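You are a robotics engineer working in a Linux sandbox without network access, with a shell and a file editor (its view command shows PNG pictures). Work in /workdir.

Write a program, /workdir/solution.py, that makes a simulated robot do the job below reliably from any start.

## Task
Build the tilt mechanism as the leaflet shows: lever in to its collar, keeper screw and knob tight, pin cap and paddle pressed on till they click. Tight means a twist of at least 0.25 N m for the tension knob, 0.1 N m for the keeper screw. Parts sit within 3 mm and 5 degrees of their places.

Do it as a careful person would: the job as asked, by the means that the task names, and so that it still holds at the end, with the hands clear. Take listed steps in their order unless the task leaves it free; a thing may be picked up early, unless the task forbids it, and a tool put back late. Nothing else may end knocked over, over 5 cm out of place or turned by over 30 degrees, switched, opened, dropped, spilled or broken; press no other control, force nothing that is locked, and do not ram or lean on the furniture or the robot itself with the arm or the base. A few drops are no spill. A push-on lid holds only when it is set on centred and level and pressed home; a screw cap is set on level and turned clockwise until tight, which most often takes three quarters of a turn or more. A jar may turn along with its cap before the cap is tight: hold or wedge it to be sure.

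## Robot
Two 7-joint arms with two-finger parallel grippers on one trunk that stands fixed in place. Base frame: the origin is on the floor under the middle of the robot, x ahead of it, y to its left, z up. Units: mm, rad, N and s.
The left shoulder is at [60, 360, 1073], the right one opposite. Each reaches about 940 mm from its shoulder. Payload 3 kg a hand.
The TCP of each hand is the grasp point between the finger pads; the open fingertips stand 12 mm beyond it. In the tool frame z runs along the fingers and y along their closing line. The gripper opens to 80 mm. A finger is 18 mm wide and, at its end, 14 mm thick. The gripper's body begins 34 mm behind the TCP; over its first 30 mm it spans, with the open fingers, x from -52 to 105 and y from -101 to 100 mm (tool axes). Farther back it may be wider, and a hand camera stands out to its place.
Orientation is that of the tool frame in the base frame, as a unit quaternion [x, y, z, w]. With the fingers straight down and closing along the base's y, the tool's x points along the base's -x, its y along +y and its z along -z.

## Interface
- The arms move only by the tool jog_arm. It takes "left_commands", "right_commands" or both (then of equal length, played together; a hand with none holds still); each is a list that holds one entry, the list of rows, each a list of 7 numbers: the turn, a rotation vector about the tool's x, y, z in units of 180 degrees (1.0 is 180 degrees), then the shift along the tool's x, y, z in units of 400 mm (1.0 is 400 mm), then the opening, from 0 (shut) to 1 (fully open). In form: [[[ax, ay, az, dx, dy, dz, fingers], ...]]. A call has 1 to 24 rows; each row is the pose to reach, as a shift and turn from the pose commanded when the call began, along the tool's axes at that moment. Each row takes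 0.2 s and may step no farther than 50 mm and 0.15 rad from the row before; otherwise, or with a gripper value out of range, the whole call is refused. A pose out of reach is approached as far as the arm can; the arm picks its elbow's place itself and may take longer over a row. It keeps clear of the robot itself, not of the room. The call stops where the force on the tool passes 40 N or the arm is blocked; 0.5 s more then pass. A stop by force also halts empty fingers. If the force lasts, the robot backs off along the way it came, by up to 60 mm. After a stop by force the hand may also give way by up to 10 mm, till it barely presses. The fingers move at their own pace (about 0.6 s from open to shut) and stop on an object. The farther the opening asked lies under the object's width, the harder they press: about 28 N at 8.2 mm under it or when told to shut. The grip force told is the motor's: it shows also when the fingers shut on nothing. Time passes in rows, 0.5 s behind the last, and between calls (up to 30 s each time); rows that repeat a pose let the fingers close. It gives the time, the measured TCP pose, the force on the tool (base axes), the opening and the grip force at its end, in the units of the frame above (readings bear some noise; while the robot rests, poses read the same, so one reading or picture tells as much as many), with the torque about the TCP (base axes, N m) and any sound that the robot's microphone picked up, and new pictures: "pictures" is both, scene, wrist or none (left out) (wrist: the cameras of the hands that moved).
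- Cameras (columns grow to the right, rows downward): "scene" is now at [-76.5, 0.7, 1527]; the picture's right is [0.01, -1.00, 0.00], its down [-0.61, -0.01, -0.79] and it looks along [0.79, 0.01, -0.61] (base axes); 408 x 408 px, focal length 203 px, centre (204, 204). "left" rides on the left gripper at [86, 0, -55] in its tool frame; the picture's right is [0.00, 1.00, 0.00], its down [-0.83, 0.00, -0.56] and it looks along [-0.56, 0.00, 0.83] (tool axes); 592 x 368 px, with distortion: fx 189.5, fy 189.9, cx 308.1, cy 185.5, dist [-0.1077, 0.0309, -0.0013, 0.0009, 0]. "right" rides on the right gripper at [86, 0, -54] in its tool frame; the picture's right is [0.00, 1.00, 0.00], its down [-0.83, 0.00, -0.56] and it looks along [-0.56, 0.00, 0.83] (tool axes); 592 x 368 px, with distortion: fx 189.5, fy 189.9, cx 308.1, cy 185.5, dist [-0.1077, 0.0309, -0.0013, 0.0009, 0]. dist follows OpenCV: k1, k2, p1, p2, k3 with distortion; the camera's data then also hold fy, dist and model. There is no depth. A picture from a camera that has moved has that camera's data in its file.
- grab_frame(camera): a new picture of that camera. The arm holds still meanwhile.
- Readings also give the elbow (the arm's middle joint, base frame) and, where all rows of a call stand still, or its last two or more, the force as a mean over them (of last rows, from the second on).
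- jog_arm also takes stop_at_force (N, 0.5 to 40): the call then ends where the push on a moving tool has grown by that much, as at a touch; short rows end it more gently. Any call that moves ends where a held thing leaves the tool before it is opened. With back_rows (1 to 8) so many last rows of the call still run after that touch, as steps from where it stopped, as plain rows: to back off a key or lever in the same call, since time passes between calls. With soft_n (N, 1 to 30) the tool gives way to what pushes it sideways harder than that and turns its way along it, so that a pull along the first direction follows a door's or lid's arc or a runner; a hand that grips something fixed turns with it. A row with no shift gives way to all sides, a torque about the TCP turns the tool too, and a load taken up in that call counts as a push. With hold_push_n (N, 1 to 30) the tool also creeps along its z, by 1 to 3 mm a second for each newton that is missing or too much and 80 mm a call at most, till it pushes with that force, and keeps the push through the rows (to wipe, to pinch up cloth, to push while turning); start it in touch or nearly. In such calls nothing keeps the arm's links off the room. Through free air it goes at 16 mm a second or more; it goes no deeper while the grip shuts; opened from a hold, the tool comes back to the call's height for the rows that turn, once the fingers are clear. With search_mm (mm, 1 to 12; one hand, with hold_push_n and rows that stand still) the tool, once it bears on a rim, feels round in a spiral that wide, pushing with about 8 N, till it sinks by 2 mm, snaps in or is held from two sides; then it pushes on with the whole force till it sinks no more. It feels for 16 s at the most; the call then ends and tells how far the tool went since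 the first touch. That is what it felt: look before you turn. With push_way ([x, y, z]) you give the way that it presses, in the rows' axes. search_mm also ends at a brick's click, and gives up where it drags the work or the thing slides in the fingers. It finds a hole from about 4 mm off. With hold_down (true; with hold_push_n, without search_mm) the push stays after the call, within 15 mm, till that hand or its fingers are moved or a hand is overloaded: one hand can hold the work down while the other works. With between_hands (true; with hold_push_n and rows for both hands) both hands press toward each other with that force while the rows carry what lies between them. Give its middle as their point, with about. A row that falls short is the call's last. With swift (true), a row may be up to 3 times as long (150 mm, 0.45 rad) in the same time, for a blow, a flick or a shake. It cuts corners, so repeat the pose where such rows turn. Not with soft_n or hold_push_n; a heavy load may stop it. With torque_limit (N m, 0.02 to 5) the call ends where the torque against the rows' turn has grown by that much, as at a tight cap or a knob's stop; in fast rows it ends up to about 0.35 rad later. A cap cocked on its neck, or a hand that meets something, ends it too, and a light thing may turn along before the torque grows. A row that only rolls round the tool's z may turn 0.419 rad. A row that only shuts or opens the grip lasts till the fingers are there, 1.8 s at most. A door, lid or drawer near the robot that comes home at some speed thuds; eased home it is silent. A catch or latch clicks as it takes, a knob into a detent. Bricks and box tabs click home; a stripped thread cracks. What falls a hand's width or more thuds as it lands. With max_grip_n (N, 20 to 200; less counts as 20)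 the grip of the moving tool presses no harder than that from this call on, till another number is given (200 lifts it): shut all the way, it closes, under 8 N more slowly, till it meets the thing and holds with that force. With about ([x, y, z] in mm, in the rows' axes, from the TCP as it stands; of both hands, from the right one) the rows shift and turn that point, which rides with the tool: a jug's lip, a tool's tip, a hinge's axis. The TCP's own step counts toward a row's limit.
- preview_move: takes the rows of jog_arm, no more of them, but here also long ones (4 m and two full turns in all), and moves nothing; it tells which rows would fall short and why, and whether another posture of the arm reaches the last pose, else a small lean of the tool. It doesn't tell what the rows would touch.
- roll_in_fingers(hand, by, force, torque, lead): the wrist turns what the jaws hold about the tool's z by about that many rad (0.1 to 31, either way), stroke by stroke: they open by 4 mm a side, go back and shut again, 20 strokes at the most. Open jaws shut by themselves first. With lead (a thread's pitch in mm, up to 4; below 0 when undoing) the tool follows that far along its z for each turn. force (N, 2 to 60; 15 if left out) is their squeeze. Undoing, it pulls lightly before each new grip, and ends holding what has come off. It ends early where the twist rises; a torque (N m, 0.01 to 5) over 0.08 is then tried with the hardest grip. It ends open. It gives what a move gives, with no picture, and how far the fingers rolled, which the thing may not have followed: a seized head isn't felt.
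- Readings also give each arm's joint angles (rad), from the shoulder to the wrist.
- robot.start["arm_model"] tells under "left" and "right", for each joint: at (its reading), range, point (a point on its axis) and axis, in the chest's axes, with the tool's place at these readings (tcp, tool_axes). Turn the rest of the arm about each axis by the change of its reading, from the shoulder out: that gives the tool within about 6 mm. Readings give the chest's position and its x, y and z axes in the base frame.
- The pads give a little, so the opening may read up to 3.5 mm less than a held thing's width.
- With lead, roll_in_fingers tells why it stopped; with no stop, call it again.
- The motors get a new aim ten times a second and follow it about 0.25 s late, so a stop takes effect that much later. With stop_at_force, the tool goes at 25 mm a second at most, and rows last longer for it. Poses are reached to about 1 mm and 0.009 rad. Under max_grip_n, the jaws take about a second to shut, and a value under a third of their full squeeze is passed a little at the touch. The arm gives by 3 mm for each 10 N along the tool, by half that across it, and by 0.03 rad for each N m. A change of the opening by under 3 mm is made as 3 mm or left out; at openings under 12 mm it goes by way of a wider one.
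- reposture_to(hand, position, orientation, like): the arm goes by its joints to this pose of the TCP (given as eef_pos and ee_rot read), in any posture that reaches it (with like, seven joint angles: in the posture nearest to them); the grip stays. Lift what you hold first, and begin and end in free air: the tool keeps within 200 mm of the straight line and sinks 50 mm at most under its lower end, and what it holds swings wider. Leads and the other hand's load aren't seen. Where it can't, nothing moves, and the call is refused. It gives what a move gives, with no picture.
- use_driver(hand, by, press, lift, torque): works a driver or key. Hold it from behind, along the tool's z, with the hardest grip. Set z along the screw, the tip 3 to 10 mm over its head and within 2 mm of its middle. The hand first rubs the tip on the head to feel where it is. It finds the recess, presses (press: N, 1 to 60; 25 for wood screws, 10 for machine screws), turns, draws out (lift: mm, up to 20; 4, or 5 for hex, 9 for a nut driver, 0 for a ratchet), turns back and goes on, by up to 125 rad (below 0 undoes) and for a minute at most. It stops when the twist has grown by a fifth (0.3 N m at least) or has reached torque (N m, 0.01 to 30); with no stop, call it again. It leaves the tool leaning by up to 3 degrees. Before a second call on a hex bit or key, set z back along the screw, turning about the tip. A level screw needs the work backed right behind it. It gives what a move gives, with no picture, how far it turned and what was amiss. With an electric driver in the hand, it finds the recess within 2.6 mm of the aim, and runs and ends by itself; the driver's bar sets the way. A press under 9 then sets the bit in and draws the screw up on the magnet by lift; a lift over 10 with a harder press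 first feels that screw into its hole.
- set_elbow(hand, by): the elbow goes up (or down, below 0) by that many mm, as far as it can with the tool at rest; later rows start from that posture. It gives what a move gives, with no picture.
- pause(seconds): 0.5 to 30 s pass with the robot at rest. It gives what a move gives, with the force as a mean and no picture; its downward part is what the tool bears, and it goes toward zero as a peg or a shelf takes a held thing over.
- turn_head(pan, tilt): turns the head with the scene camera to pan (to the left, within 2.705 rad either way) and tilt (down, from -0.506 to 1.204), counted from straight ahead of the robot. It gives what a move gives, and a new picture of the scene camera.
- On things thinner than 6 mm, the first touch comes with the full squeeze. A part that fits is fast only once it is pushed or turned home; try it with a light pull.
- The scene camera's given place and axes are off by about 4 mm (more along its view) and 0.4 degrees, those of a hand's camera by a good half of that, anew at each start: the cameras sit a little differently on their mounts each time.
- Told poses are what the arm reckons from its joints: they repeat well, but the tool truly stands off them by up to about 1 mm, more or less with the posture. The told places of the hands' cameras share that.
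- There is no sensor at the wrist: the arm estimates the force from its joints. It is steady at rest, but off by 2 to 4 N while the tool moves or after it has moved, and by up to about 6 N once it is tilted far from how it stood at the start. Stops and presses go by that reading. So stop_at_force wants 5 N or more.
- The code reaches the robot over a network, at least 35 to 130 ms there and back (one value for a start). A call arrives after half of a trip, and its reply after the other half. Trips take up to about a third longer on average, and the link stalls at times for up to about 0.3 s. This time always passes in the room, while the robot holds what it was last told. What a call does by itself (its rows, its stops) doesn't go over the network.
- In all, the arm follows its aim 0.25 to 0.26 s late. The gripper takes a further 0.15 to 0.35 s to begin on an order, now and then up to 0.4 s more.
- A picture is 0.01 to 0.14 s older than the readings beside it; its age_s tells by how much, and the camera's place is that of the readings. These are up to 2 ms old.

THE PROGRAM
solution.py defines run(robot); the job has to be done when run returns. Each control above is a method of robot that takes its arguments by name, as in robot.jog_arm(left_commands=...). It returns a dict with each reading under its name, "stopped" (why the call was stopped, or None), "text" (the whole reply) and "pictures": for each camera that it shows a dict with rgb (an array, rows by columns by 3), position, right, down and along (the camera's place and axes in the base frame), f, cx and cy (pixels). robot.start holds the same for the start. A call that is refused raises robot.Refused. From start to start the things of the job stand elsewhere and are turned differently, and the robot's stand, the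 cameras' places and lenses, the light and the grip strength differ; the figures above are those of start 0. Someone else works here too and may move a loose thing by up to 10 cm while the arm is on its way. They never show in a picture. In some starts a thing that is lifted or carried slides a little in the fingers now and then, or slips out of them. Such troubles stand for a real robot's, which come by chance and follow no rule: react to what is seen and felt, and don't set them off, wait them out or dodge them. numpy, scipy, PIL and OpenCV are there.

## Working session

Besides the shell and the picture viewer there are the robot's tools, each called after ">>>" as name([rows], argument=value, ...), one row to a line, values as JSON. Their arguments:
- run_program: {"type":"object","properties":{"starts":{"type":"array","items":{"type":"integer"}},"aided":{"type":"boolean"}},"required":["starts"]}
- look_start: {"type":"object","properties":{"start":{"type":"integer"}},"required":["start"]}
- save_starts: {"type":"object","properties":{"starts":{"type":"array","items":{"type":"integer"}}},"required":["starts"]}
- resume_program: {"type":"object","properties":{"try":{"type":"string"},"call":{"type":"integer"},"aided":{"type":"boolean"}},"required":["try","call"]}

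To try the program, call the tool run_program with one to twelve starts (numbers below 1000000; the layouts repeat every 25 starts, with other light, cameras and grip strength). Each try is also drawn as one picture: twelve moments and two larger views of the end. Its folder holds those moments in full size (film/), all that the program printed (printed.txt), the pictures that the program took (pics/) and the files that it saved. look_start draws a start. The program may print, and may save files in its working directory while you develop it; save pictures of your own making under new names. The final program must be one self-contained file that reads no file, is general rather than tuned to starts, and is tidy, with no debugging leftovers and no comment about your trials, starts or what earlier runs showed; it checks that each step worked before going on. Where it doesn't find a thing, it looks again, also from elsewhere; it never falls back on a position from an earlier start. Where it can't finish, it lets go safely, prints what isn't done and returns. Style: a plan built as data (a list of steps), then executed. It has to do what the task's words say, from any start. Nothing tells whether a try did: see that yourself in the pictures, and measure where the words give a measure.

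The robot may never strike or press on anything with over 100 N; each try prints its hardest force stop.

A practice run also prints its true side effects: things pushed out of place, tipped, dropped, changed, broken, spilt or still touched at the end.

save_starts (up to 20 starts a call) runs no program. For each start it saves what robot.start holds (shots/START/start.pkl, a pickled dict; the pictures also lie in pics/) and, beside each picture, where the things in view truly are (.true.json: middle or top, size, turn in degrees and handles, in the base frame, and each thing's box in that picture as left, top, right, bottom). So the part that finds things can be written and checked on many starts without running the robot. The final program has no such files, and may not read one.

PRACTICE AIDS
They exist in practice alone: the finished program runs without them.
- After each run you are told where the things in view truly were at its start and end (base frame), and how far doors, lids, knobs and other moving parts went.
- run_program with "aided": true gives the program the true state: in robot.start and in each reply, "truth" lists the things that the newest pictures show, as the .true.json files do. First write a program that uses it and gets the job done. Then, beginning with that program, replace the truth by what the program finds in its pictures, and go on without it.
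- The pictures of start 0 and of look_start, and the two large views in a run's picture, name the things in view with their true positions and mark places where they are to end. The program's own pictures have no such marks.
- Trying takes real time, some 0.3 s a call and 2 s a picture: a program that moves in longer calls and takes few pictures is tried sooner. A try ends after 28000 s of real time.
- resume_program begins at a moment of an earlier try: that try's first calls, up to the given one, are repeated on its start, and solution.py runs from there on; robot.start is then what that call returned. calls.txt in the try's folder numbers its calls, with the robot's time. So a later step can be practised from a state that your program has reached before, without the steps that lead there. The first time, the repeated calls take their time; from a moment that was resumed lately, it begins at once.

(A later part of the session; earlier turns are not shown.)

```bash
cd /workdir && cat src/b_parts.py dev/logx.py dev/dry.py dev/build.sh dev/dryall.sh
```

```text
# ---------------------------------------------------------------- the parts: how they look, lie, are held and go in

@dataclass(eq=False)
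class Grip:
    pose: np.ndarray  # the tool in the part's frame
    width: float
    cost: float = 0
    rough: bool = False  # good only for moving the part to a better place
    doubt: float = 0  # how much narrower than width the part may turn out between the fingers


@dataclass
class Part:
    hand: str
    paints: list  # colours, each with the range of z that has it
    rests: list  # how it may lie: the slope of its z and its spin about it; the proper way comes first
    spin: float  # it is the same when turned about its z by this much
    grips: list
    way: list = ()  # the shifts from its seat through which it goes in
    home: float = 3  # how far short of the way's last point it may stop
    plain: float = 0.3  # the least share of its edges that shows when it is in its seat
    cradle: np.ndarray = None  # where the board keeps it
    squeeze: float = 0  # the opening asked to hold it
    pace: float = 2  # its step into the seat, in mm a row
    push: float = 9  # the force at which it counts as held up on its way in

    @property
    def turns(self):
        return [turn(Z, degrees) for degrees in np.arange(0, 360, self.spin)]


def grips(z, width, pitches, spins=(0,), at=(0, 0), x=0, back=0, cost=0, **kind):
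    """Grips across a part at the height z, the first pitch and spin being the best. Pitch 0 is from its top."""
    return [Grip(shift(*at, z) @ turn(Z, spin) @ turn(Y, pitch) @ DOWN @ shift(x, 0, -back), width,
                 cost + 0.7 * i + 0.1 * j, **kind) for i, pitch in enumerate(pitches) for j, spin in enumerate(spins)]


def straight(start, end=0):
    return [(0, 0, start), (0, 0, end)]


def lowest(name, pose):
    return apply(pose, SHAPES[name].corners)[:, 2].min()


def grounded(name, pose, height):
    return shift(0, 0, height - lowest(name, pose)) @ pose


def resting(name, slope, spin):
    """The pose of a part that lies on a floor at the origin."""
    pose = turn(Y, 90 - slope) @ turn(Z, spin)
    return grounded(name, shift(-apply(pose, SHAPES[name].middle)) @ pose, 0)


DRIVER = "screwdriver"
UPRIGHT, LYING, INVERTED = (90, 0), (0, 0), (-90, 0)
DARK, GREY = [("dark", 0, 999)], [("grey", 0, 999)]
TUMBLED = (45, -45, 60, -60, 90, -90, 135, -135)
SCOOPS = [Grip(shift(0, 0, 9) @ turn(Y, 76) @ turn(Z, spin) @ DOWN @ shift(x, 0, -9.6), 15, 2 + abs(x) / 4 + np.sin(np.radians(spin)) ** 2,
               rough=True, doubt=11) for spin in range(0, 360, 15) for x in (0, 4, -4, 7, -7)]

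# In the order in which they are looked for: what is easy to tell comes first.
PARTS = {
    "plate": Part("left", [("dark", 19, 21)], [UPRIGHT], 360,
                  grips(55, 66, (0, -12, 12, -24, 24), (0, 180), at=(-5, 0))),
    "gas lift": Part("right", [("grey", 0, 85), ("dark", 85, 200)], [LYING], 7.5,
                     grips(128, 49, (90, -90)), straight(36), 8, cradle=frame(-Y, (-78, -140, 28))),
    "housing": Part("left", DARK, [UPRIGHT, (0, 90), (0, -90)], 360,
                    grips(66, 39, (0,), (90, 270, 75, 105, 255, 285), at=(SOCKET, 0))
                    + grips(68, 39, (-15, -28, 15), (90, 270), at=(SOCKET, 0), cost=1)
                    + grips(68, 39, (0, -15, -28), (45, 135, 225, 315, 0, 180), at=(SOCKET, 0), cost=2, rough=True)
                    + grips(69, 39, TUMBLED[:4], (90, 270), at=(SOCKET, 0), cost=4), straight(68), plain=0.17),
    DRIVER: Part("right", [("red", 104, 126), ("dark", 126, 192)], [(2.3, 0)], 7.5,
                        grips(149, 33, (-107, -100), back=5)),
    "paddle": Part("right", DARK, [LYING], 180,
                   grips(12, 15, (90, 75), (0, 5, -5, 7, -7), back=9)
                   + grips(55, 42.6, (90, -90, 75, -75), back=8, cost=2, rough=True), straight(30), 12, 0.2),
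    "lever": Part("right", DARK, [LYING], 7.5, grips(118, 7.6, (90, 75), back=6.5) + grips(118, 7.6, (90, -90), back=9.5, cost=2),
                  straight(86), 2, 0.4, cradle=frame(-Y, (-139, -80, 14))),
    "pin": Part("left", GREY, [(3, 0)], 15, grips(85, 15.8, (-50, -60, -70), x=-5.7, back=8.7)
                + grips(50, 7.8, (-90, 90), back=8, cost=2, rough=True), straight(90), 4, 0.35, cradle=frame(Y, (-134, 275.3, 14))),
    "washer": Part("left", GREY, [UPRIGHT], 15, grips(11, 34.2, (0,)) + grips(13.4, 34.2, (0,), cost=2), straight(24), 6,
                   cradle=shift(-5, 325, 7)),
    "stop": Part("left", [("red", 0, 99)], [UPRIGHT, LYING], 7.5,
                 grips(15, 22, (0,)) + grips(16.3, 22, (-15, -28, 15), cost=1, rough=True)
                 + grips(7, 22, (60, -60, 90), back=7, cost=3, rough=True), straight(50), 8, squeeze=19.5),
    "cap": Part("right", [("orange", 0, 99)], [UPRIGHT, LYING], 15,
                grips(17, 16.8, (-28,)) + grips(16.5, 16.8, (0, -15, 15), cost=1, rough=True)
                + grips(11, 16.8, (-75, -60), back=9, cost=3) + grips(9, 16.8, (60, 90), back=9, cost=4, rough=True)
                + grips(-0.3, 16.8, (152, -152, 160, -160), cost=4, rough=True), straight(22), 6, 0.36),
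    "keeper": Part("right", GREY, [UPRIGHT, (0, 90), (0, -90)], 360,
                   grips(38, 25.3, (-10, -20, -30), (-90,), at=(-13.5, 0)) + grips(38, 25.3, (10, 20), (90,), at=(-13.5, 0), cost=2)
                   + grips(36, 15.2, (0, -20, 20), (0, 180), at=(-13.5, 0), cost=2, rough=True)
                   + grips(33, 25.3, (-60, 60, -90, 90), (-90, 90), at=(-13.5, 0), back=9, cost=4, rough=True),
                   [(0, 1.5, 26), (0, 1.5, 9), (0, 0, 6), (0, 0, 0)], 2.6, 0.4, pace=1.2),
    "sleeve": Part("left", GREY, [UPRIGHT, LYING], 15,
                   grips(36, 46, (0, -15, -28, 15)) + grips(26, 46, TUMBLED, back=6, cost=3), straight(64), 8),
    "spring": Part("left", GREY, [UPRIGHT, LYING], 15,
                   grips(36, 34, (0, -15, -28, 15)) + grips(28, 34, TUMBLED, back=4, cost=3), straight(64), 2.5),
    "knob": Part("left", DARK, [UPRIGHT, LYING], 15,
                 grips(32, 52.5, (0,), doubt=2) + grips(34, 52.5, (-15, -28, 15), cost=1, rough=True, doubt=2)
                 + grips(28, 52.5, TUMBLED, back=7, cost=3, rough=True, doubt=2), straight(20, 10), 2.5, 0.13),
    "screw": Part("right", [("speck", 0, 99)], [(14, 0), INVERTED], 15,
                  grips(13.4, 9.6, (76,), x=5.5, back=8.3) + SCOOPS
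                  + [grip for x in (0, 5, -5) for grip in grips(5, 4.7, (155, 180, 205), x=x, back=6.5, cost=2 + abs(x), rough=True)],
                  [(0.5, 0, 17), (0.5, 0, 10), (0, 0, 7.5)], 2, pace=0.8, push=6),
}


# ================================================================ DEV LOGGER (not part of the final program)
import pickle, os, json, time, traceback, sys
_NAMES={'mechanism plate':'plate','rubber stop':'stop','rocker housing':'housing','pivot pin':'pin','tension spring':'spring','spring sleeve':'sleeve','spring washer':'washer','height lever':'lever','lever keeper':'keeper','short gas lift':'gas lift','pin cap':'cap','tension knob':'knob','height paddle':'paddle','cross screwdriver':'screwdriver','keeper screw':'screw'}
class _D: calls=0; pics=0; clock=0; truth={}; fresh=set(); f=None; bench=None; shots=[]; step=0
def _log(*a):
    if _D.f is None: _D.f=open('log.txt','a',buffering=1)
    _D.f.write('%4d %6.1f '%(_D.calls,_D.clock)+' '.join(str(x) for x in a)+'\n')
def _r(v,n=1): return np.round(np.asarray(v,float),n).tolist()
def _where(): return '>'.join(f.name for f in traceback.extract_stack()[:-2] if not f.name.startswith(('_','<')) and f.name not in('run','carry_out','call','rows','line','main','wrapper'))[-70:]
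def _err(name,pose):
    t=_D.truth.get(name)
    if t is None: return 'notruth'
    e=apply(pose,SHAPES[name].middle)-np.array(t['centre'])
    s='err%s'%_r(e)
    if name in('plate','housing','keeper'): s+=' dyaw %.1f'%((heading(pose)-t['yaw']-(-90 if name=='keeper' else 90)+180)%360-180)
    return s+(' tilt %.0f'%t.get('tilt',0))+('' if name in _D.fresh else ' STALE')
def _rel(name):
    t,p=_D.truth.get(name),_D.truth.get('plate')
    if not t or not p: return ''
    P=shift(p['centre'][0],p['centre'][1],749)@turn(Z,p['yaw']+90)
    return 'true-in-plate %s want %s'%(_r(apply(inv(P),t['centre'])),_r(apply(SEATS[name],SHAPES[name].middle)) if name in SEATS else '')
_call=Hand.call
def _call2(self,control,**a):
    try: reply=_call(self,control,**a)
    finally: _D.calls+=1
    _D.clock=reply.get('clock',0)
    opts={k:(len(v[0]) if k.endswith('commands') else v) for k,v in a.items()}
    extra=[l for l in reply['text'].splitlines() if l.startswith('heard')] if control=='jog_arm' else [l for l in reply['text'].splitlines() if not l.startswith(('left_','right_','chest','head ','clock'))]
    _log(self.name[0],control[:4],str(opts).replace('_commands','').replace("'",'').replace('stop_at_force','saf'),'p',_r(self.pose[:3,3]),'z',_r(self.pose[:3,2],2),'F',_r(self.force),'op %.1f'%self.opening,
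         'q',_r(self.joints,1),'STOP:'+str(reply['stopped']) if reply['stopped'] else '',extra or '',_where())
    return reply
Hand.call=_call2
_track=Hand.track
def _track2(self,poses,stopped):
    _track(self,poses,stopped)
    if apart(poses[0],poses[-1])>.01:
        with open('track.txt','a') as f: f.write(json.dumps([_D.calls,self.name,bool(stopped),self.held,_r((poses[-1]-poses[-2])[:3,3],2),_r((self.pose-poses[-1])[:3,3],2),_r(rotvec(self.pose@inv(poses[-1])),2),_r(self.force),_r(self.doubt,2),round(apart(poses[0],poses[-1]),1)])+'\n')
Hand.track=_track2
def _look(self):
    reply=self.robot.grab_frame(camera=self.name); _D.calls+=1; _D.pics+=1; _D.clock=reply.get('clock',_D.clock)
    _D.fresh=set()
    for x in reply.get('truth') or []:
        n=_NAMES.get(x['name'],x['name']); _D.truth[n]=x; _D.fresh.add(n)
    pic=reply['pictures'][self.name]; self.pose=camera_pose(pic)@inv(self.lens); shot=Shot(pic,self); shot.no=_D.calls; B=_D.bench
    os.makedirs('shots',exist_ok=True)
    pickle.dump(dict(pic={**pic,'rgb':cv2.imencode('.png',np.asarray(pic['rgb'],np.uint8))[1]},hand=self.name,truth=dict(_D.truth),fresh=_D.fresh,state=_state(B)),open('shots/%04d.pkl'%_D.calls,'wb'))
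    _log(self.name[0],'LOOK',_where())
    return shot
Hand.look=_look
def _state(B):
    return dict(poses=dict(B.poses),mounted=dict(B.mounted),missing=dict(B.missing),watcher=B.watcher and B.watcher.name,driver_home=B.driver_home,calls=_D.calls,step=_D.step,truth=dict(_D.truth),
        hands=[dict(mount=h.mount,wood=h.wood,held=h.held,grip=h.grip and dict(vars(h.grip)),sounds=list(h.sounds),barred=list(h.barred),aim=h.aim,asked=h.asked,doubt=h.doubt.copy(),move=h.move and (dict(vars(h.move.grip)),h.move.source),lens=h.lens,pose=h.pose,joints=h.joints,opening=h.opening) for h in B.hands])
_fit=fit
def fit(shape,pose,shots,slack,*a,**k):
    f=_fit(shape,pose,shots,slack,*a,**k); who=sys._getframe(1).f_code.co_name
    if who not in('examine','<listcomp>','find_board'):
        n=next(n for n,s in SHAPES.items() if s is shape)
        _log('  FIT',who,n,'shots',[getattr(s,'no',0) for s in shots],'sup %.2f n %d'%(f.support,f.count),'moved',_r(apply(f.pose,shape.middle)-apply(pose,shape.middle)),'turned',_r(rotvec(f.pose@inv(pose))),_err(n,f.pose))
    return f
_exam=Evidence.examine
def _exam2(self,name,pose):
    f=_exam(self,name,pose)
    if sys._getframe(1).f_code.co_name=='confirm': _log('  EXAM',name,'sup %.2f n %d'%(f.support,f.count),_err(name,f.pose))
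    return f
Evidence.examine=_exam2
_search=Evidence.search
def _search2(self,name,*a,**k):
    t=time.process_time(); fits=_search(self,name,*a,**k)
    _log('  SEARCH',name,' | '.join('%.2f %s'%(f.support,_err(name,f.pose)) for f in distinct(name,fits)[:3]),'cpu %.1f'%(time.process_time()-t))
    return fits
Evidence.search=_search2
_confirm=confirm
def confirm(B,name,pose):
    ok=_confirm(B,name,pose); _log('  CONFIRM',name,ok,_err(name,B.poses[name]) if ok else '', 'z',_r(B.poses[name][:3,2],2) if ok else ''); return ok
_pick=pick
def pick(B,m):
    _log('  PICK',m.name,m.hand.name,'grip',PARTS[m.name].grips.index(m.grip),'cost %.1f'%m.cost,'to',_r(m.target.pose[:3,3])); return _pick(B,m)
_seat=check_seat
def check_seat(B,h,name):
    try: return _seat(B,h,name)
    finally: _log('  SEAT',name,name in B.mounted,_rel(name))
_insert=insert
def insert(B,h,spin):
    name=h.held
    try: return _insert(B,h,spin)
    finally: _log('  INSERTED',name,name in B.mounted,'in seat frame',_r((inv(B.seat(name))@h.pose@inv(h.grip.pose))[:3,3]))
_cal=calibrate
def calibrate(h,*a):
    p=_cal(h,*a); _log('  MOUNT',h.name,_r(h.mount,2),'' if p is None else _err('plate',p)); return p
_tinit=Trouble.__init__
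def _tinit2(self,*a): _tinit(self,*a); _log('TROUBLE',*a,_where())
Trouble.__init__=_tinit2
_carry=carry_out
def carry_out(B,action,*a):
    _D.bench=B; _D.step=next((i for i,p in enumerate(PLAN) if p[1] is action and p[2:]==a),-1)
    _log('==== STEP',_D.step,action.__name__,*a,'cpu %.0f'%time.process_time())
    pickle.dump(_state(B),open('state%02d.pkl'%_D.step,'wb'))
    if _D.step>_CFG.get('until',99): raise SystemExit
    return _carry(B,action,*a)
_CFG=json.load(open('/workdir/tmp/cfg.json')) if os.path.exists('/workdir/tmp/cfg.json') else {}
_binit=Bench.__init__
def _binit2(B,robot):
    if 'state' in _CFG:
        first=pickle.load(open(_CFG['start'],'rb'))
        for k in('arm_model','pictures'): robot.start[k]=first[k]
    else: pickle.dump({k:robot.start[k] for k in robot.start},open('start.pkl','wb'))
    _binit(B,robot); _D.bench=B
    for x in robot.start.get('truth') or []: _D.truth[_NAMES.get(x['name'],x['name'])]=x
    if 'state' in _CFG:
        s=pickle.load(open(_CFG['state'],'rb')); _D.calls=s['calls']; _D.truth=s['truth']
        B.poses,B.mounted,B.missing,B.driver_home=s["poses"],s["mounted"],s.get("missing",{}),s["driver_home"]; B.watcher=s['watcher'] and getattr(B,s['watcher'])
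        for h,d in zip(B.hands,s['hands']):
            for k in('mount','wood','held','sounds','barred','aim','asked','lens','doubt'): setattr(h,k,d[k])
            h.move=d['move'] and Move(0,h,h.held,Grip(**d['move'][0]),d['move'][1],None)
            h.grip=d['grip'] and Grip(**d['grip'])
Bench.__init__=_binit2
_run=run
def run(robot):
    global print
    real=print
    def print(*a):
        _log('PRINT',*a)
        if not any(a[0]==p[0] for p in PLAN): real(str(_D.step),*a)
    if 'state' in _CFG:
        k=pickle.load(open(_CFG['state'],'rb'))['step']
        PLAN[:k]=[('skip',lambda b:None)]*k
    try: _run(robot)
    except SystemExit: real('until')
    except Exception:
        _log('CRASH',traceback.format_exc()); real('CRASH',traceback.format_exc()[-400:])
    _log('END cpu %.0f'%time.process_time())
"""dry run with an ideal robot and ideal sight: python3 dev/dry.py [-v] STARTS"""
exec(open('/workdir/dev/base.py').read())
V='-v' in sys.argv; SEED=int(os.environ.get('SEED',0))
class Mock:
    class Refused(Exception): pass
    def __init__(s,st):
        s.start=pickle.load(open(f'/workdir/shots/{st}/start.pkl','rb')); s.h={n:Hand(s,n) for n in('left','right')}
        s.t=s.n=s.pics=0; s.width={'left':0,'right':0}; s.both=0; s.drove=0; s.short=0
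    def reply(s,stopped=None,text='',**more):
        r={'stopped':stopped,'text':text,'clock':s.t,'pictures':{},**more}; s.n+=1
        for n,h in s.h.items():
            r.update({n+'_eef_pos':h.pose[:3,3],n+'_ee_rot':Rotation.from_matrix(h.pose[:3,:3]).as_quat(),n+'_opening':h.opening,n+'_joint angles':h.joints,n+'_force':[0,0,0],n+'_moment':[0,0,0],n+'_grasp_force':0})
        return r
    def jog_arm(s,left_commands=None,right_commands=None,**o):
        stopped=None; text=''
        for n,c in (('left',left_commands),('right',right_commands)):
            if not c: continue
            h=s.h[n]; base=last=h.pose; assert 1<=len(c[0])<=24; rows=c[0]
            if o.get('stop_at_force')==5 and h.opening<1: rows=rows[:5]; stopped='row %d touch'%len(rows)
            for k,row in enumerate(rows):
                row=np.array(row); p=base@twist(np.r_[row[3:6]*400,row[:3]*180])
                if n=='left' and o.get('stop_at_force')==5 and 32<h.opening<34 and s.B.left.held==DRIVER and p[2,3]-180<(810 if s.drove else 749): stopped='row %d touch'%(k+1); break
                d=inv(last)@p; rv=rotvec(d)
                assert norm(d[:3,3])<=50.01 and norm(rv)<=8.59,(d,rv)
                s.t+=max(.2,norm(d[:3,3])/25) if 'stop_at_force' in o else .2
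                q,ok=h.arm.solve(p[None],h.joints); h.joints=q[0]; last=p; h.pose=p if ok[0] else h.arm.forward(q)[0][0]; s.short+=not ok[0]
                if V and not ok[0]: print('  short',n,p[:3,3].round(),p[:3,2].round(2).tolist(),q[0].round(2).tolist(),round(apart(p,h.pose),1),[f.name for f in __import__('traceback').extract_stack()][3:-3])
            if row[6]*80>h.opening+1: s.width[n]=s.width[n] if h.opening<1 else 0
            h.opening=max(row[6]*80,s.width[n])
        if left_commands and right_commands:
            s.both+=1; text='heard: snap' if s.both%4==3 else ''
        s.t+=.6; return s.reply(stopped,text)
    def grab_frame(s,camera):
        r=s.reply(); p=dict(s.start['pictures'][camera]); s.pics+=1
        c=s.h[camera].pose@s.h[camera].lens; p.update(position=c[:3,3],right=c[:3,0],down=c[:3,1],along=c[:3,2])
        r['pictures']={camera:p}; return r
    def roll_in_fingers(s,hand,**a):
        h=s.h[hand]; h.pose=h.pose@shift(0,0,7); s.t+=170; return s.reply('the twist rose',**{'fingers rolled':41})
    def use_driver(s,hand,**a):
        h=s.h[hand]; h.pose=h.pose@shift(0,0,8); s.drove=1; s.t+=145; return s.reply('the twist has grown',turned=38)
def fit(shape,pose,*a,**k): return Fit(pose,.7,200)
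class Evidence:
    def __init__(s,*a): pass
    def weigh(s,n,f): return f
    def refit(s,n,p): return Fit(p,.7,200)
    def examine(s,n,p):
        if n=='screw' and -.6<p[2,2]<0: p=shift(*apply(p,SHAPES[n].middle)[:2],float(floor(BOARDPOSE,p[:3,3])))@turn(Z,np.degrees(np.arctan2(p[1,2],p[0,2])))@resting(n,14,0)
        return Fit(p,.7,200)
    def search(s,*a): return []
calibrate=lambda h,s,p=None:p
def survey(b): b.poses['plate']=shift(790-b.poses['plate'][0,3],0,0)@b.poses['plate']
find_tip=lambda s,l:l*Z
def dry(st):
    global pick,hand_over,BOARDPOSE
    M=Mock(st); B=M.B=Bench(M); log=[]; t0=time.time()
    B.poses=world(st,SEED); BOARDPOSE=B.board
    for h in B.hands: sethand(M.h[h.name],parked(h)); h.read(M.reply()); h.aim=h.pose
    _pick,_over=pick,hand_over
    def pick(b,m):
        i=PARTS[m.name].grips.index(m.grip)
        if V or i>1 or m.cost>6: log.append('%s:%s g%d c%.1f'%(m.name,m.hand.name[0],i,m.cost))
        f=m.hand.fingers
        def fingers(o):
            if o==PARTS[m.name].squeeze: M.width[m.hand.name]=m.grip.width
            f(o)
        m.hand.fingers=fingers
        try: _pick(b,m)
        finally: del m.hand.fingers
    def hand_over(b,g,c): M.width[g.other.name]=33; _over(b,g,c)
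    try:
        for title,action,*a in PLAN[1:]:
            t1,c1=time.time(),M.t
            try: action(B,*a)
            except Trouble as e:
                log.append('FAIL %s: %s'%(title,e)); pickle.dump((B.poses,B.mounted,[(h.pose,h.joints,h.held,h.grip,h.opening) for h in B.hands]),open(f'/workdir/tmp/dryfail{st}.pkl','wb'))
                if V: raise
                break
            if V: print('%-45s sim %4.0f cpu %4.1f'%(title,M.t-c1,time.time()-t1),log); log.clear()
    finally: pick,hand_over=_pick,_over
    print(st,'sim %.0f calls %d pics %d cpu %.0f short %d'%(M.t,M.n,M.pics,time.time()-t0,M.short),' | '.join(log),flush=True)
if __name__=='__main__':
    for st in [int(a) for a in sys.argv[1:] if a!='-v']: dry(st)
#!/bin/sh
# build.sh [extra files]: concatenates src/*.py and the extras into solution.py
cd /workdir; cat src/*.py "$@" > solution.py; python3 -m py_compile solution.py
cd /workdir; export OMP_NUM_THREADS=1 OPENBLAS_NUM_THREADS=1
echo ${@:-$(seq 0 19)} | tr ' ' '\n' | xargs -P2 -n1 python3 dev/dry.py 2>&1 | sed 's/ calls [0-9]*//; s/ short 0//; s/ | paddle:r g[12] c[0-9.]*//; s/pin:l g2 c[0-9.]*//' | sort -n
```

```bash
cd /workdir && cat src/c_camera.py src/c_camera2.py
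```

```text
# ---------------------------------------------------------------- pictures and edge fitting

def camera_pose(picture):
    return rigid(np.column_stack([picture["right"], picture["down"], picture["along"]]), picture["position"])


class Shot:
    """One picture of a hand's camera, with where it was taken from."""

    def __init__(self, picture, hand):
        self.rgb = np.asarray(picture["rgb"], np.float32)
        self.smooth = cv2.GaussianBlur(self.rgb, (0, 0), 0.6)
        self.focal = np.array([picture["f"], picture["fy"]])
        self.centre = np.array([picture["cx"], picture["cy"]])
        self.dist = np.array(picture["dist"], float)
        self.told, self.hand, self.tool, self.opening = camera_pose(picture), hand, hand.pose, hand.opening
        self.blockers = [(hand.shape(), hand.pose)]

    @property
    def camera(self):
        return self.told @ twist(self.hand.mount)

    @cached_property
    def tone(self):
        return cv2.GaussianBlur(np.log(self.rgb.mean(2) + 15), (0, 0), 1)

    @cached_property
    def grain(self):
        """The cosine and sine of twice the direction of the short edges, fading where they are faint."""
        x, y = (cv2.Sobel(np.log(self.smooth + 15), -1, *order, scale=1 / 8) for order in ((1, 0), (0, 1)))
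        grain = np.dstack([(y * y - x * x).mean(2), -2 * (x * y).mean(2)]) / ((x * x + y * y).mean(2, keepdims=True) + 0.03 ** 2)
        half = np.arctan2(grain[..., 1], grain[..., 0]) / 2
        pixels, along = np.indices(half.shape[::-1]).T, np.dstack([np.cos(half), np.sin(half)])
        goes_on = np.min([(self.sample(grain, pixels + k * along) * unit(grain)).sum(2) for k in (-15, 15)], 0)
        return np.float32(grain * ramp(goes_on, 0.3, 0.1)[..., None])

    def _distort(self, x, y):
        k1, k2, p1, p2, k3 = self.dist
        r2 = np.minimum(x * x + y * y, 5)
        k = 1 + r2 * (k1 + r2 * (k2 + r2 * k3))
        return np.stack([x * k + 2 * p1 * x * y + p2 * (r2 + 2 * x * x), y * k + p1 * (r2 + 2 * y * y) + 2 * p2 * x * y], -1)

    def project(self, points):
        c = apply(inv(self.camera), points)
        depth = np.maximum(c[..., 2], 1e-3)
        return self._distort(c[..., 0] / depth, c[..., 1] / depth) * self.focal + self.centre

    def rays(self, pixels):
        goal = (np.asarray(pixels, float) - self.centre) / self.focal
        xy = goal.copy()
        for _ in range(12):
            xy += goal - self._distort(xy[..., 0], xy[..., 1])
        return unit(np.concatenate([xy, np.ones_like(xy[..., :1])], -1) @ self.camera[:3, :3].T)

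    def sees(self, points, blockers=(), margin=1.2):
        """Which points lie inside the picture and behind none of the blockers."""
        u, v = self.project(points).T
        seen = (u > 4) & (v > 4) & (u < self.rgb.shape[1] - 5) & (v < self.rgb.shape[0] - 5)
        eye = self.camera[:3, 3]
        for shape, pose in [*self.blockers, *blockers]:
            if seen.any():
                back = inv(pose)
                solids = shape if shape is not self.blockers[0][0] else shape.front
                seen[seen] = ~solids.hides(apply(back, points[seen]), apply(back, eye), margin)
        return seen

    def sample(self, image, pixels, method=cv2.INTER_LINEAR):
        grid = np.asarray(pixels, np.float32).reshape(-1, 2)
        rows = -(-len(grid) // 4096)
        padded = np.resize(grid, (rows, min(len(grid), 4096), 2))
        values = cv2.remap(image, padded[..., 0], padded[..., 1], method, borderMode=cv2.BORDER_REPLICATE)
        return values.reshape(-1, *image.shape[2:])[:len(grid)].reshape(*np.shape(pixels)[:-1], *image.shape[2:])

    def outline(self, shape, pose, blockers=(), everything=False):
        """The model's visible edge points, their pixels and the edges' normals in the picture."""
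        points, tangents = shape.edges(apply(inv(pose), self.camera[:3, 3]))
        points, tangents = apply(pose, points), tangents @ pose[:3, :3].T
        if not everything:
            seen = self.sees(points, blockers)
            points, tangents = points[seen], tangents[seen]
        pixels = self.project(points)
        along = unit(self.project(points + 0.1 * tangents) - pixels)
        return points, pixels, along[:, ::-1] * (-1, 1)

    def along_edges(self, shape, pose, moves):
        """How many of the model's edge points have an edge of their direction, for each move in the picture."""
        eye = apply(inv(pose), self.camera[:3, 3])
        points, tangents = shape.edges(eye)
        pixels = self.project(apply(pose, points))
        x, y = unit(self.project(apply(pose, points + 0.1 * tangents)) - pixels).T
        wanted = np.c_[x * x - y * y, 2 * x * y] * norm(np.cross(tangents, unit(eye)))[:, None]
        return (self.sample(self.grain, pixels + moves) * wanted).sum((-1, -2))

    def match(self, shape, pose, reach, blockers=(), everything=False):
        """Looks across each model edge for the picture's edge.

        Returns the points, the pixels that each moves across its edge per mm, the edge's offset and its weight.
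        """
        points, pixels, normals = self.outline(shape, pose, blockers, everything)
        if not len(points):
            return points, points, np.zeros(0), np.zeros(0)
        steps = np.arange(-reach - 1, reach + 1.01, 0.5)
        across = pixels[:, None] + normals[:, None] * steps[:, None]
        along = (normals[:, ::-1] * (1, -1))[:, None]
        profile = sum(self.sample(self.smooth, across + k * along, cv2.INTER_CUBIC) for k in (-1, 0, 1)) / 3
        slope, steps = norm(profile[:, 2:] - profile[:, :-2]), steps[1:-1]
        middle = slope[:, 1:-1]
        peaks = (middle > slope[:, :-2]) & (middle >= slope[:, 2:])
        merit = peaks * np.sqrt(middle) * np.exp(-0.85 * (steps[1:-1] / reach) ** 2)
        i, j = np.arange(len(points)), merit.argmax(1) + 1
        a, b, c = slope[i, j - 1], slope[i, j], slope[i, j + 1]
        offsets = steps[j] + np.clip(0.25 * (a - c) / np.minimum(a - 2 * b + c, -1e-6), -0.5, 0.5)
        gains = np.stack([((self.project(points + 0.1 * axis) - pixels) * normals).sum(1) * 10 for axis in np.eye(3)], 1)
        return points, gains, offsets, np.clip((b - 5) / 20, 0, 1) * peaks.any(1)


def leverage(points, gains, axes):
    """Pixels per mm of shift and per degree of turn about the axes of a pose."""
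    turning = np.cross(points - axes[:3, 3], gains) * np.pi / 180
    return np.hstack([gains @ axes[:3, :3], turning @ axes[:3, :3]])


def robust_step(jacobian, offsets, weights, slack, so_far, reach):
    """A least-squares step that disregards outliers and is drawn back by the slack."""
    prior, step = 1 / np.maximum(np.asarray(slack, float), 1e-4) ** 2, np.zeros(len(slack))
    for width in (0.6, 0.4, 0.3, 0.25, 0.25):
        w = weights / (1 + ((offsets - jacobian @ step) / (max(reach, 1.6) * width)) ** 2) ** 2
        step = np.linalg.solve(jacobian.T @ (jacobian * w[:, None]) + np.diag(prior), jacobian.T @ (w * offsets) - prior * so_far)
    return step


@dataclass
class Fit:
    pose: np.ndarray
    support: float  # the share of the visible edge that the pictures confirm
    count: int


def fit(shape, pose, shots, slack, reaches=(4, 3, 2, 1.5), blockers=(), axes=None):
    """Moves a model onto its edges in the shots. slack: how far it may shift along and turn about the axes."""
    axes = shift(apply(pose, shape.corners.mean(0))) if axes is None else axes
    delta, now = np.zeros(6), pose
    for reach in reaches:
        points, gains, offsets, weights = map(np.concatenate, zip(*(s.match(shape, now, reach, blockers) for s in shots)))
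        jacobian = leverage(points, gains, axes @ shift(delta[:3]))
        step = robust_step(jacobian, offsets, weights, slack, delta, reach)
        delta = delta + step
        now = axes @ twist(delta) @ inv(axes) @ pose
    support = (weights * np.exp(-((offsets - jacobian @ step) / 0.7) ** 2)).sum() / max(len(weights), 1)
    return Fit(rigid(now[:3, :3], now[:3, 3]), support, len(weights))


def find_pads(hand, shots):
    """A first value of how the camera sits on its mount, from where the dark pads show."""
    grid = np.arange(-5, 5.1, 0.5)
    trials = np.array([(x, y, z) for z in np.arange(-4.5, 4.6, 1.5) for x in grid for y in grid])
    merit = np.zeros(len(trials))
    hand.mount = np.zeros(6)
    for shot in shots:
        points, pixels, normals = shot.outline(pad_marks(shot.opening), shot.tool, everything=True)
        middles = np.outer(np.sign(apply(inv(shot.tool), points)[:, 1]), (0, shot.opening / 2 + 4, 0)) + Z
        normals = normals * np.sign(((pixels - shot.project(apply(shot.tool, middles))) * normals).sum(1))[:, None]
        moved = shot.project(points - (trials @ shot.camera[:3, :3].T)[:, None])
        merit += np.tanh(2 * (shot.sample(shot.tone, moved + normals) - shot.sample(shot.tone, moved - normals))).mean(1)
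    hand.mount[:3] = trials[merit.argmax()]


def calibrate(hand, shots, plate=None):
    """Refines the camera's mount from the pads and, if given, from the plate, whose refined pose is returned."""
    slack, delta = np.array([2, 2, 2, 0.25, 0.25, 0.25, 5, 5, 5, 0.05, 0.05, 2]), np.zeros(6)
    for reach in (2.5, 2, 1.5, 1.5):
        blocks = []
        for shot in shots:
            points, gains, offsets, weights = shot.match(pad_marks(shot.opening), shot.tool, reach, everything=True)
            blocks.append((np.c_[-leverage(points, gains, shot.camera), 0 * gains, 0 * gains], offsets, weights * 8 / len(shots)))
            if plate is not None:
                now = plate @ twist(delta)
                points, gains, offsets, weights = shot.match(SHAPES["plate"], now, reach)
                blocks.append((np.c_[-leverage(points, gains, shot.camera), leverage(points, gains, now)], offsets, weights * 0.3))
        step = robust_step(*map(np.concatenate, zip(*blocks)), slack, np.r_[hand.mount, delta], reach)
        hand.mount, delta = hand.mount + step[:6], delta + step[6:]
    return None if plate is None else plate @ twist(delta)


# ---------------------------------------------------------------- finding things

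CELL = 2.5


def ramp(value, low, high):
    return np.clip((value - low) / (high - low), 0, 1)


def cells(low, high):
    return np.stack(np.meshgrid(np.arange(low[0], high[0], CELL), np.arange(low[1], high[1], CELL), indexing="ij"), -1)


def beyond(board, points):
    """How far the points lie outside the board's outline."""
    return (np.abs(apply(inv(board), points)[..., :2]) - (175, 450)).max(-1)


def floor(board, points, margin=0):
    """The height of the board or the table under the points."""
    return np.where(beyond(board, points) < margin, BOARD, TABLE)


def gleam(shot, pose, moves):
    """How much brighter the head of a lying screw shows than what is next to it, for each move in the picture."""
    if abs(pose[2, 2]) > 0.9:
        return 5
    spots = np.array([(-4.8, 0, 13.2), (-2.3, 0, 9), (-2, 4.2, 13.4), (-2, -4.2, 13.4)])
    tones = shot.sample(shot.tone, shot.project(apply(frame(pose[:3, 2], pose[:3, 3]), spots)) + moves)
    return 10 * np.tanh(3 * (tones[..., 0] - tones[..., 1:].max(-1)))


class Evidence:
    """The colours in some shots, leaving out the pixels that known things explain."""

    def __init__(self, shots, board=None, blockers=()):
        self.shots, self.board, self.blockers, self.layers = shots, board, blockers, {}

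    def colours(self, shot, colour):
        """For each pixel how much it looks like the colour, measured against the board's wood, and if it counts."""
        height, width = shot.rgb.shape[:2]
        spread = lambda values: cv2.resize(np.float32(values).reshape(height // 4, width // 4), (width, height))
        eye, rays = shot.camera[:3, 3], shot.rays(np.mgrid[1.5:width:4, 1.5:height:4].T.reshape(-1, 2))
        counts = shot.sees(eye + 1000 * rays, self.blockers, 3)
        red, green, blue = np.moveaxis(np.log((shot.smooth + 10) / (shot.hand.wood + 10)), 2, 0)
        if colour == "wood":
            return np.dstack([ramp(red - blue, -0.3, -0.15) * ramp(green, -0.9, -0.6), spread(counts) ** 2])
        behind = eye + rays * (TABLE - eye[2]) / np.minimum(rays[:, 2:], -0.01)
        table = spread((apply(inv(self.board), behind)[:, :2] > (-218, -595)).all(1)) * (blue - red < 0.75)
        behind = eye + rays * (BOARD - eye[2]) / np.minimum(rays[:, 2:], -0.01)
        bare = np.uint8(np.where((table > 0.5) | (colour == "speck"), shot.rgb[..., 2], shot.hand.wood[2]))
        around = np.log((cv2.medianBlur(bare, 17 if colour == "speck" else 125) + 10.0) / (shot.hand.wood[2] + 10))
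        on_board = spread(beyond(self.board, behind)) < -3
        grey = ramp(blue - red, 0.05, 0.22) * np.maximum(on_board, ramp(around - blue, 0.1, 0.3))
        plain = ramp(green - red, -0.3, -0.1)
        like = {"grey": np.maximum(grey, ramp(-green, 0.6, 1)) * plain,
                "dark": np.maximum(grey * ramp(-green, 0, 0.3), ramp(-green, 0.5, 0.9)) * plain,
                "speck": np.maximum(grey * on_board, ramp(np.abs(around - blue), 0.05, 0.25)) * ramp(green - red, -0.08, -0.02),
                "red": ramp(red + blue - 2 * green, 0.3, 0.6),
                "orange": ramp(red - blue, 0.25, 0.55) * ramp(green - blue, 0, 0.15)}[colour]
        return np.dstack([like, spread(counts) ** 2 * table])

    def agreement(self, colour, points):
        """How much the shots agree that the points have the colour; near shots count most."""
        if colour not in self.layers:
            self.layers[colour] = [np.float32(self.colours(shot, colour)) for shot in self.shots]
        total = weights = 0
        for shot, layers in zip(self.shots, self.layers[colour]):
            values = shot.sample(layers, shot.project(points))
            weight = values[..., 1] * (300 / np.maximum(norm(points - shot.camera[:3, 3]), 200)) ** 3
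            total, weights = total + weight * values[..., 0], weights + weight
        return np.float32(total / (weights + 0.15))

    def painted(self, name, pose):
        """How well the inside of a part at this pose has the part's colours."""
        shares = []
        for colour, low, high in PARTS[name].paints:
            points = SHAPES[name].between(low, high)
            shares.append(self.agreement(colour, apply(pose, 0.8 * points + 0.2 * points.mean(0))).mean())
        return np.mean(shares)

    def candidates(self, name, rest, ground, count):
        """The likeliest poses of a part that rests in the given way somewhere on the ground."""
        shape = SHAPES[name]
        radius = (norm(apply(rest, shape.corners)[:, :2]).max() // CELL + 4) * CELL
        around = cells((-radius, -radius), (radius + 1, radius + 1))
        headings = np.zeros(1) if PARTS[name].spin < 180 and abs(rest[2, 2]) > 0.99 else np.arange(0, 360, 7.5 if radius > 70 else 20)
        slices = []
        for colour, low, high in PARTS[name].paints:
            heights = apply(rest, shape.between(low, high))[:, 2]
            for share in (0.03, 0.48, 0.95) if np.ptp(heights) > 12 and abs(rest[2, 2]) > 0.9 else (0.48,):
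                height = heights.min() + share * np.ptp(heights)
                points = np.dstack([around, around[..., :1] * 0 + height]).reshape(-1, 3)
                slices.append((self.agreement(colour, ground + height * Z) ** 2, points, low, high))
        scores = np.zeros((len(headings), *ground.shape[:2]), np.float32)
        for score, yaw in zip(scores, headings):
            local = [(apply(inv(turn(Z, yaw) @ rest), points), low, high) for _, points, low, high in slices]
            away = np.array([np.max([shape.distance(p), low - p[:, 2], p[:, 2] - high], 0) for p, low, high in local])
            inside, halo = away < 0.3, (away > 2) & (away < 7)
            for (seen, *_), kernel in zip(slices, inside / inside.sum() - 0.7 * halo / halo.sum()):
                score += cv2.filter2D(seen, -1, np.float32(kernel).reshape(around.shape[:2]), borderType=cv2.BORDER_CONSTANT)
        index = np.indices(scores.shape, sparse=True)
        for _ in range(count):
            k, i, j = np.unravel_index(scores.argmax(), scores.shape)
            yield shift(ground[i, j]) @ turn(Z, headings[k]) @ rest
            alike = np.abs((headings - headings[k] + 180) % 360 - 180) < 50
            scores[alike[index[0]] & (np.hypot(index[1] - i, index[2] - j) * CELL < max(0.55 * radius, 10))] = -9

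    def weigh(self, name, found):
        """Lets a fit's support count the part's colours too."""
        found.support *= ramp(self.painted(name, found.pose), -0.1, 0.6) * ramp(found.count, 0, 30)
        return found

    def nearest(self, point, count):
        return sorted(self.shots, key=lambda s: norm(s.camera[:3, 3] - point) + 999 * ~s.sees(point[None], self.blockers)[0])[:count]

    def scan_screw(self, centre, radius, poses):
        """The screw is too small and shiny to be drawn onto its edges, so its poses are tried all around the centre."""
        ground = centre + np.moveaxis(np.mgrid[-radius:radius + 1, -radius:radius + 1, :1], 0, -1)[:, :, 0]
        ground[..., 2] = floor(self.board, ground)
        origin, shots = ground.mean((0, 1)), self.nearest(centre, 3)
        scores = np.zeros((len(poses), *ground.shape[:2]), np.float32)
        for shot in shots:
            moves = (shot.project(ground + 4 * Z) - shot.project(origin + 4 * Z))[:, :, None]
            for score, pose in zip(scores, shift(origin) @ poses):
                own = np.float32(shot.along_edges(SHAPES["screw"], pose, moves) + gleam(shot, pose, moves))
                score += cv2.GaussianBlur(own + cv2.dilate(own, None), (0, 0), 0.6) / 2 / len(shots)
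        k, i, j = np.unravel_index(scores.argmax(), scores.shape)
        best = shift(ground[i, j]) @ poses[k]
        room = min(shape.distance(apply(inv(pose), ground[i, j][None] + 4 * Z))[0] for shape, pose in self.blockers)
        return Fit(best, scores.max() / 60 * ramp(self.painted("screw", best), 0, 0.25) * ramp(room, -20, 14), 0)

    def refit(self, name, pose):
        """Fits a part that should be very near the pose."""
        middle = apply(pose, SHAPES[name].middle)
        if name == "screw":
            return self.scan_screw(middle, 3, [grounded(name, shift(-middle) @ pose, 0)])
        return self.weigh(name, fit(SHAPES[name], pose, self.shots, (2, 2, 0.1, 0.1, 0.1, 2), blockers=self.blockers))

    def examine(self, name, pose):
        """Fits a part near the pose; at the board's edge it may lean."""
        shape, middle = SHAPES[name], apply(pose, SHAPES[name].middle)
        if name == "screw":
            lying = [turn(Z, yaw) @ resting(name, *PARTS[name].rests[0]) for yaw in range(0, 360, 15)]
            return self.scan_screw(middle, 8, lying + [resting(name, *INVERTED)])
        outside = beyond(self.board, apply(pose, shape.corners))
        poses, slack = [pose], (4, 4, 0.5, 0.3, 0.3, 8)
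        if outside.min() < 2 and outside.max() > -2 and shape.size.max() < 100:
            out = unit([beyond(self.board, middle + axis) - beyond(self.board, middle) for axis in np.eye(3)])
            edge = (middle - out * beyond(self.board, middle)) * (1, 1, 0) + BOARD * Z
            poses.append(about(grounded(name, pose, BOARD), edge, turn(np.cross(Z, out), 19)))
            slack = (4, 4, 3, 8, 8, 8)
        reaches = (6, 4, 3, 2, 1.5) if shape.size.max() > 30 else (3, 2, 1.5, 1.5)
        fits = [fit(shape, pose, self.nearest(middle, 4), slack, reaches, self.blockers) for pose in poses]
        return self.weigh(name, max(fits, key=lambda f: f.support))

    def search(self, name, centre, radius):
        """The best places of a part within the radius of the centre, best first; a fallen part needs more support."""
        part, (x, y) = PARTS[name], self.board[:2, 3]
        low, high = np.maximum(centre[:2] - radius, (x - 225, y - 580)), np.minimum(centre[:2] + radius, (x + 195, y + 580))
        xy = cells(np.minimum(low, high - 20), np.maximum(high, low + 20))
        ground = np.dstack([xy, floor(self.board, np.dstack([xy, xy[..., :1]]))])
        fits = [] if part.cradle is None else [self.examine(name, self.board @ part.cradle)]
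        if not fits or fits[0].support < 0.4:
            for rest in part.rests:
                fallen = rest != part.rests[0] and name != "screw"
                if not fallen or max(found.support for found in fits) < 0.33:
                    poses = self.candidates(name, resting(name, *rest), ground, 12 if name == "screw" else 6)
                    found = [self.examine(name, pose) for pose in poses]
                    fits += [replace(f, support=f.support * (0.75 if fallen else 1)) for f in found]
        return sorted(fits, key=lambda f: -f.support)


def find_ring(shot, face, bright, dark):
    """Looks on a face, within 3 mm of its origin, for a bright and a dark circle of these radii: the contrast and the centre."""
    spots = np.moveaxis(np.mgrid[-3:3.1:0.25, -3:3.1:0.25, :1], 0, -1).reshape(-1, 1, 3)
    circle = np.array([turn(Z, degrees)[:3, 0] for degrees in range(0, 360, 15)])
    tones = [shot.sample(shot.tone, shot.project(apply(face, spots + radius * circle))) for radius in (bright, dark)]
    contrast = np.sort(tones[0] - tones[1])[:, :len(circle) // 2].mean(1)
    return contrast.max(), spots[contrast.argmax(), 0]


def find_tip(shot, length):
    """The tip of the held screwdriver in the tool's frame, or None: the dark spot in which its shiny shaft ends."""
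    tone = shot.smooth.mean(2)
    dark = cv2.GaussianBlur(np.log((cv2.medianBlur(np.uint8(tone), 15) + np.float32(15.5)) / (tone + 15)), (0, 0), 0.6)
    tips = np.array(list(itertools.product(np.arange(-25, 25, 0.25), np.arange(-15, 15, 0.25), [length])))
    at = lambda share, side=0: shot.sample(dark, shot.project(apply(shot.tool, tips * share + side * Y)), cv2.INTER_CUBIC)
    shaft = np.mean([np.minimum(at(share), 0.08) for share in np.arange(0.7, 0.96, 0.03)], 0)
    merit = at(0.99) + shaft - np.maximum(at(1.06), 0) - (at(0.99, 4.5) + at(0.99, -4.5)) / 2
    return tips[merit.argmax()] if merit.max() > 0.17 else None


def find_board(shots):
    xy = cells((450, -750), (1070, 850))
    ground = np.dstack([xy, np.full(xy.shape[:2], BOARD)])
    wood = Evidence(shots).agreement("wood", ground)
    best = cv2.blur(wood, (int(900 / CELL), int(350 / CELL)), borderType=cv2.BORDER_CONSTANT).argmax()
    pose = shift(ground.reshape(-1, 3)[best])
    return fit(SHAPES["board"], pose, shots, (8, 8, 0, 0, 0, 2), (8, 6, 4, 3, 2, 1.5), axes=pose)
```

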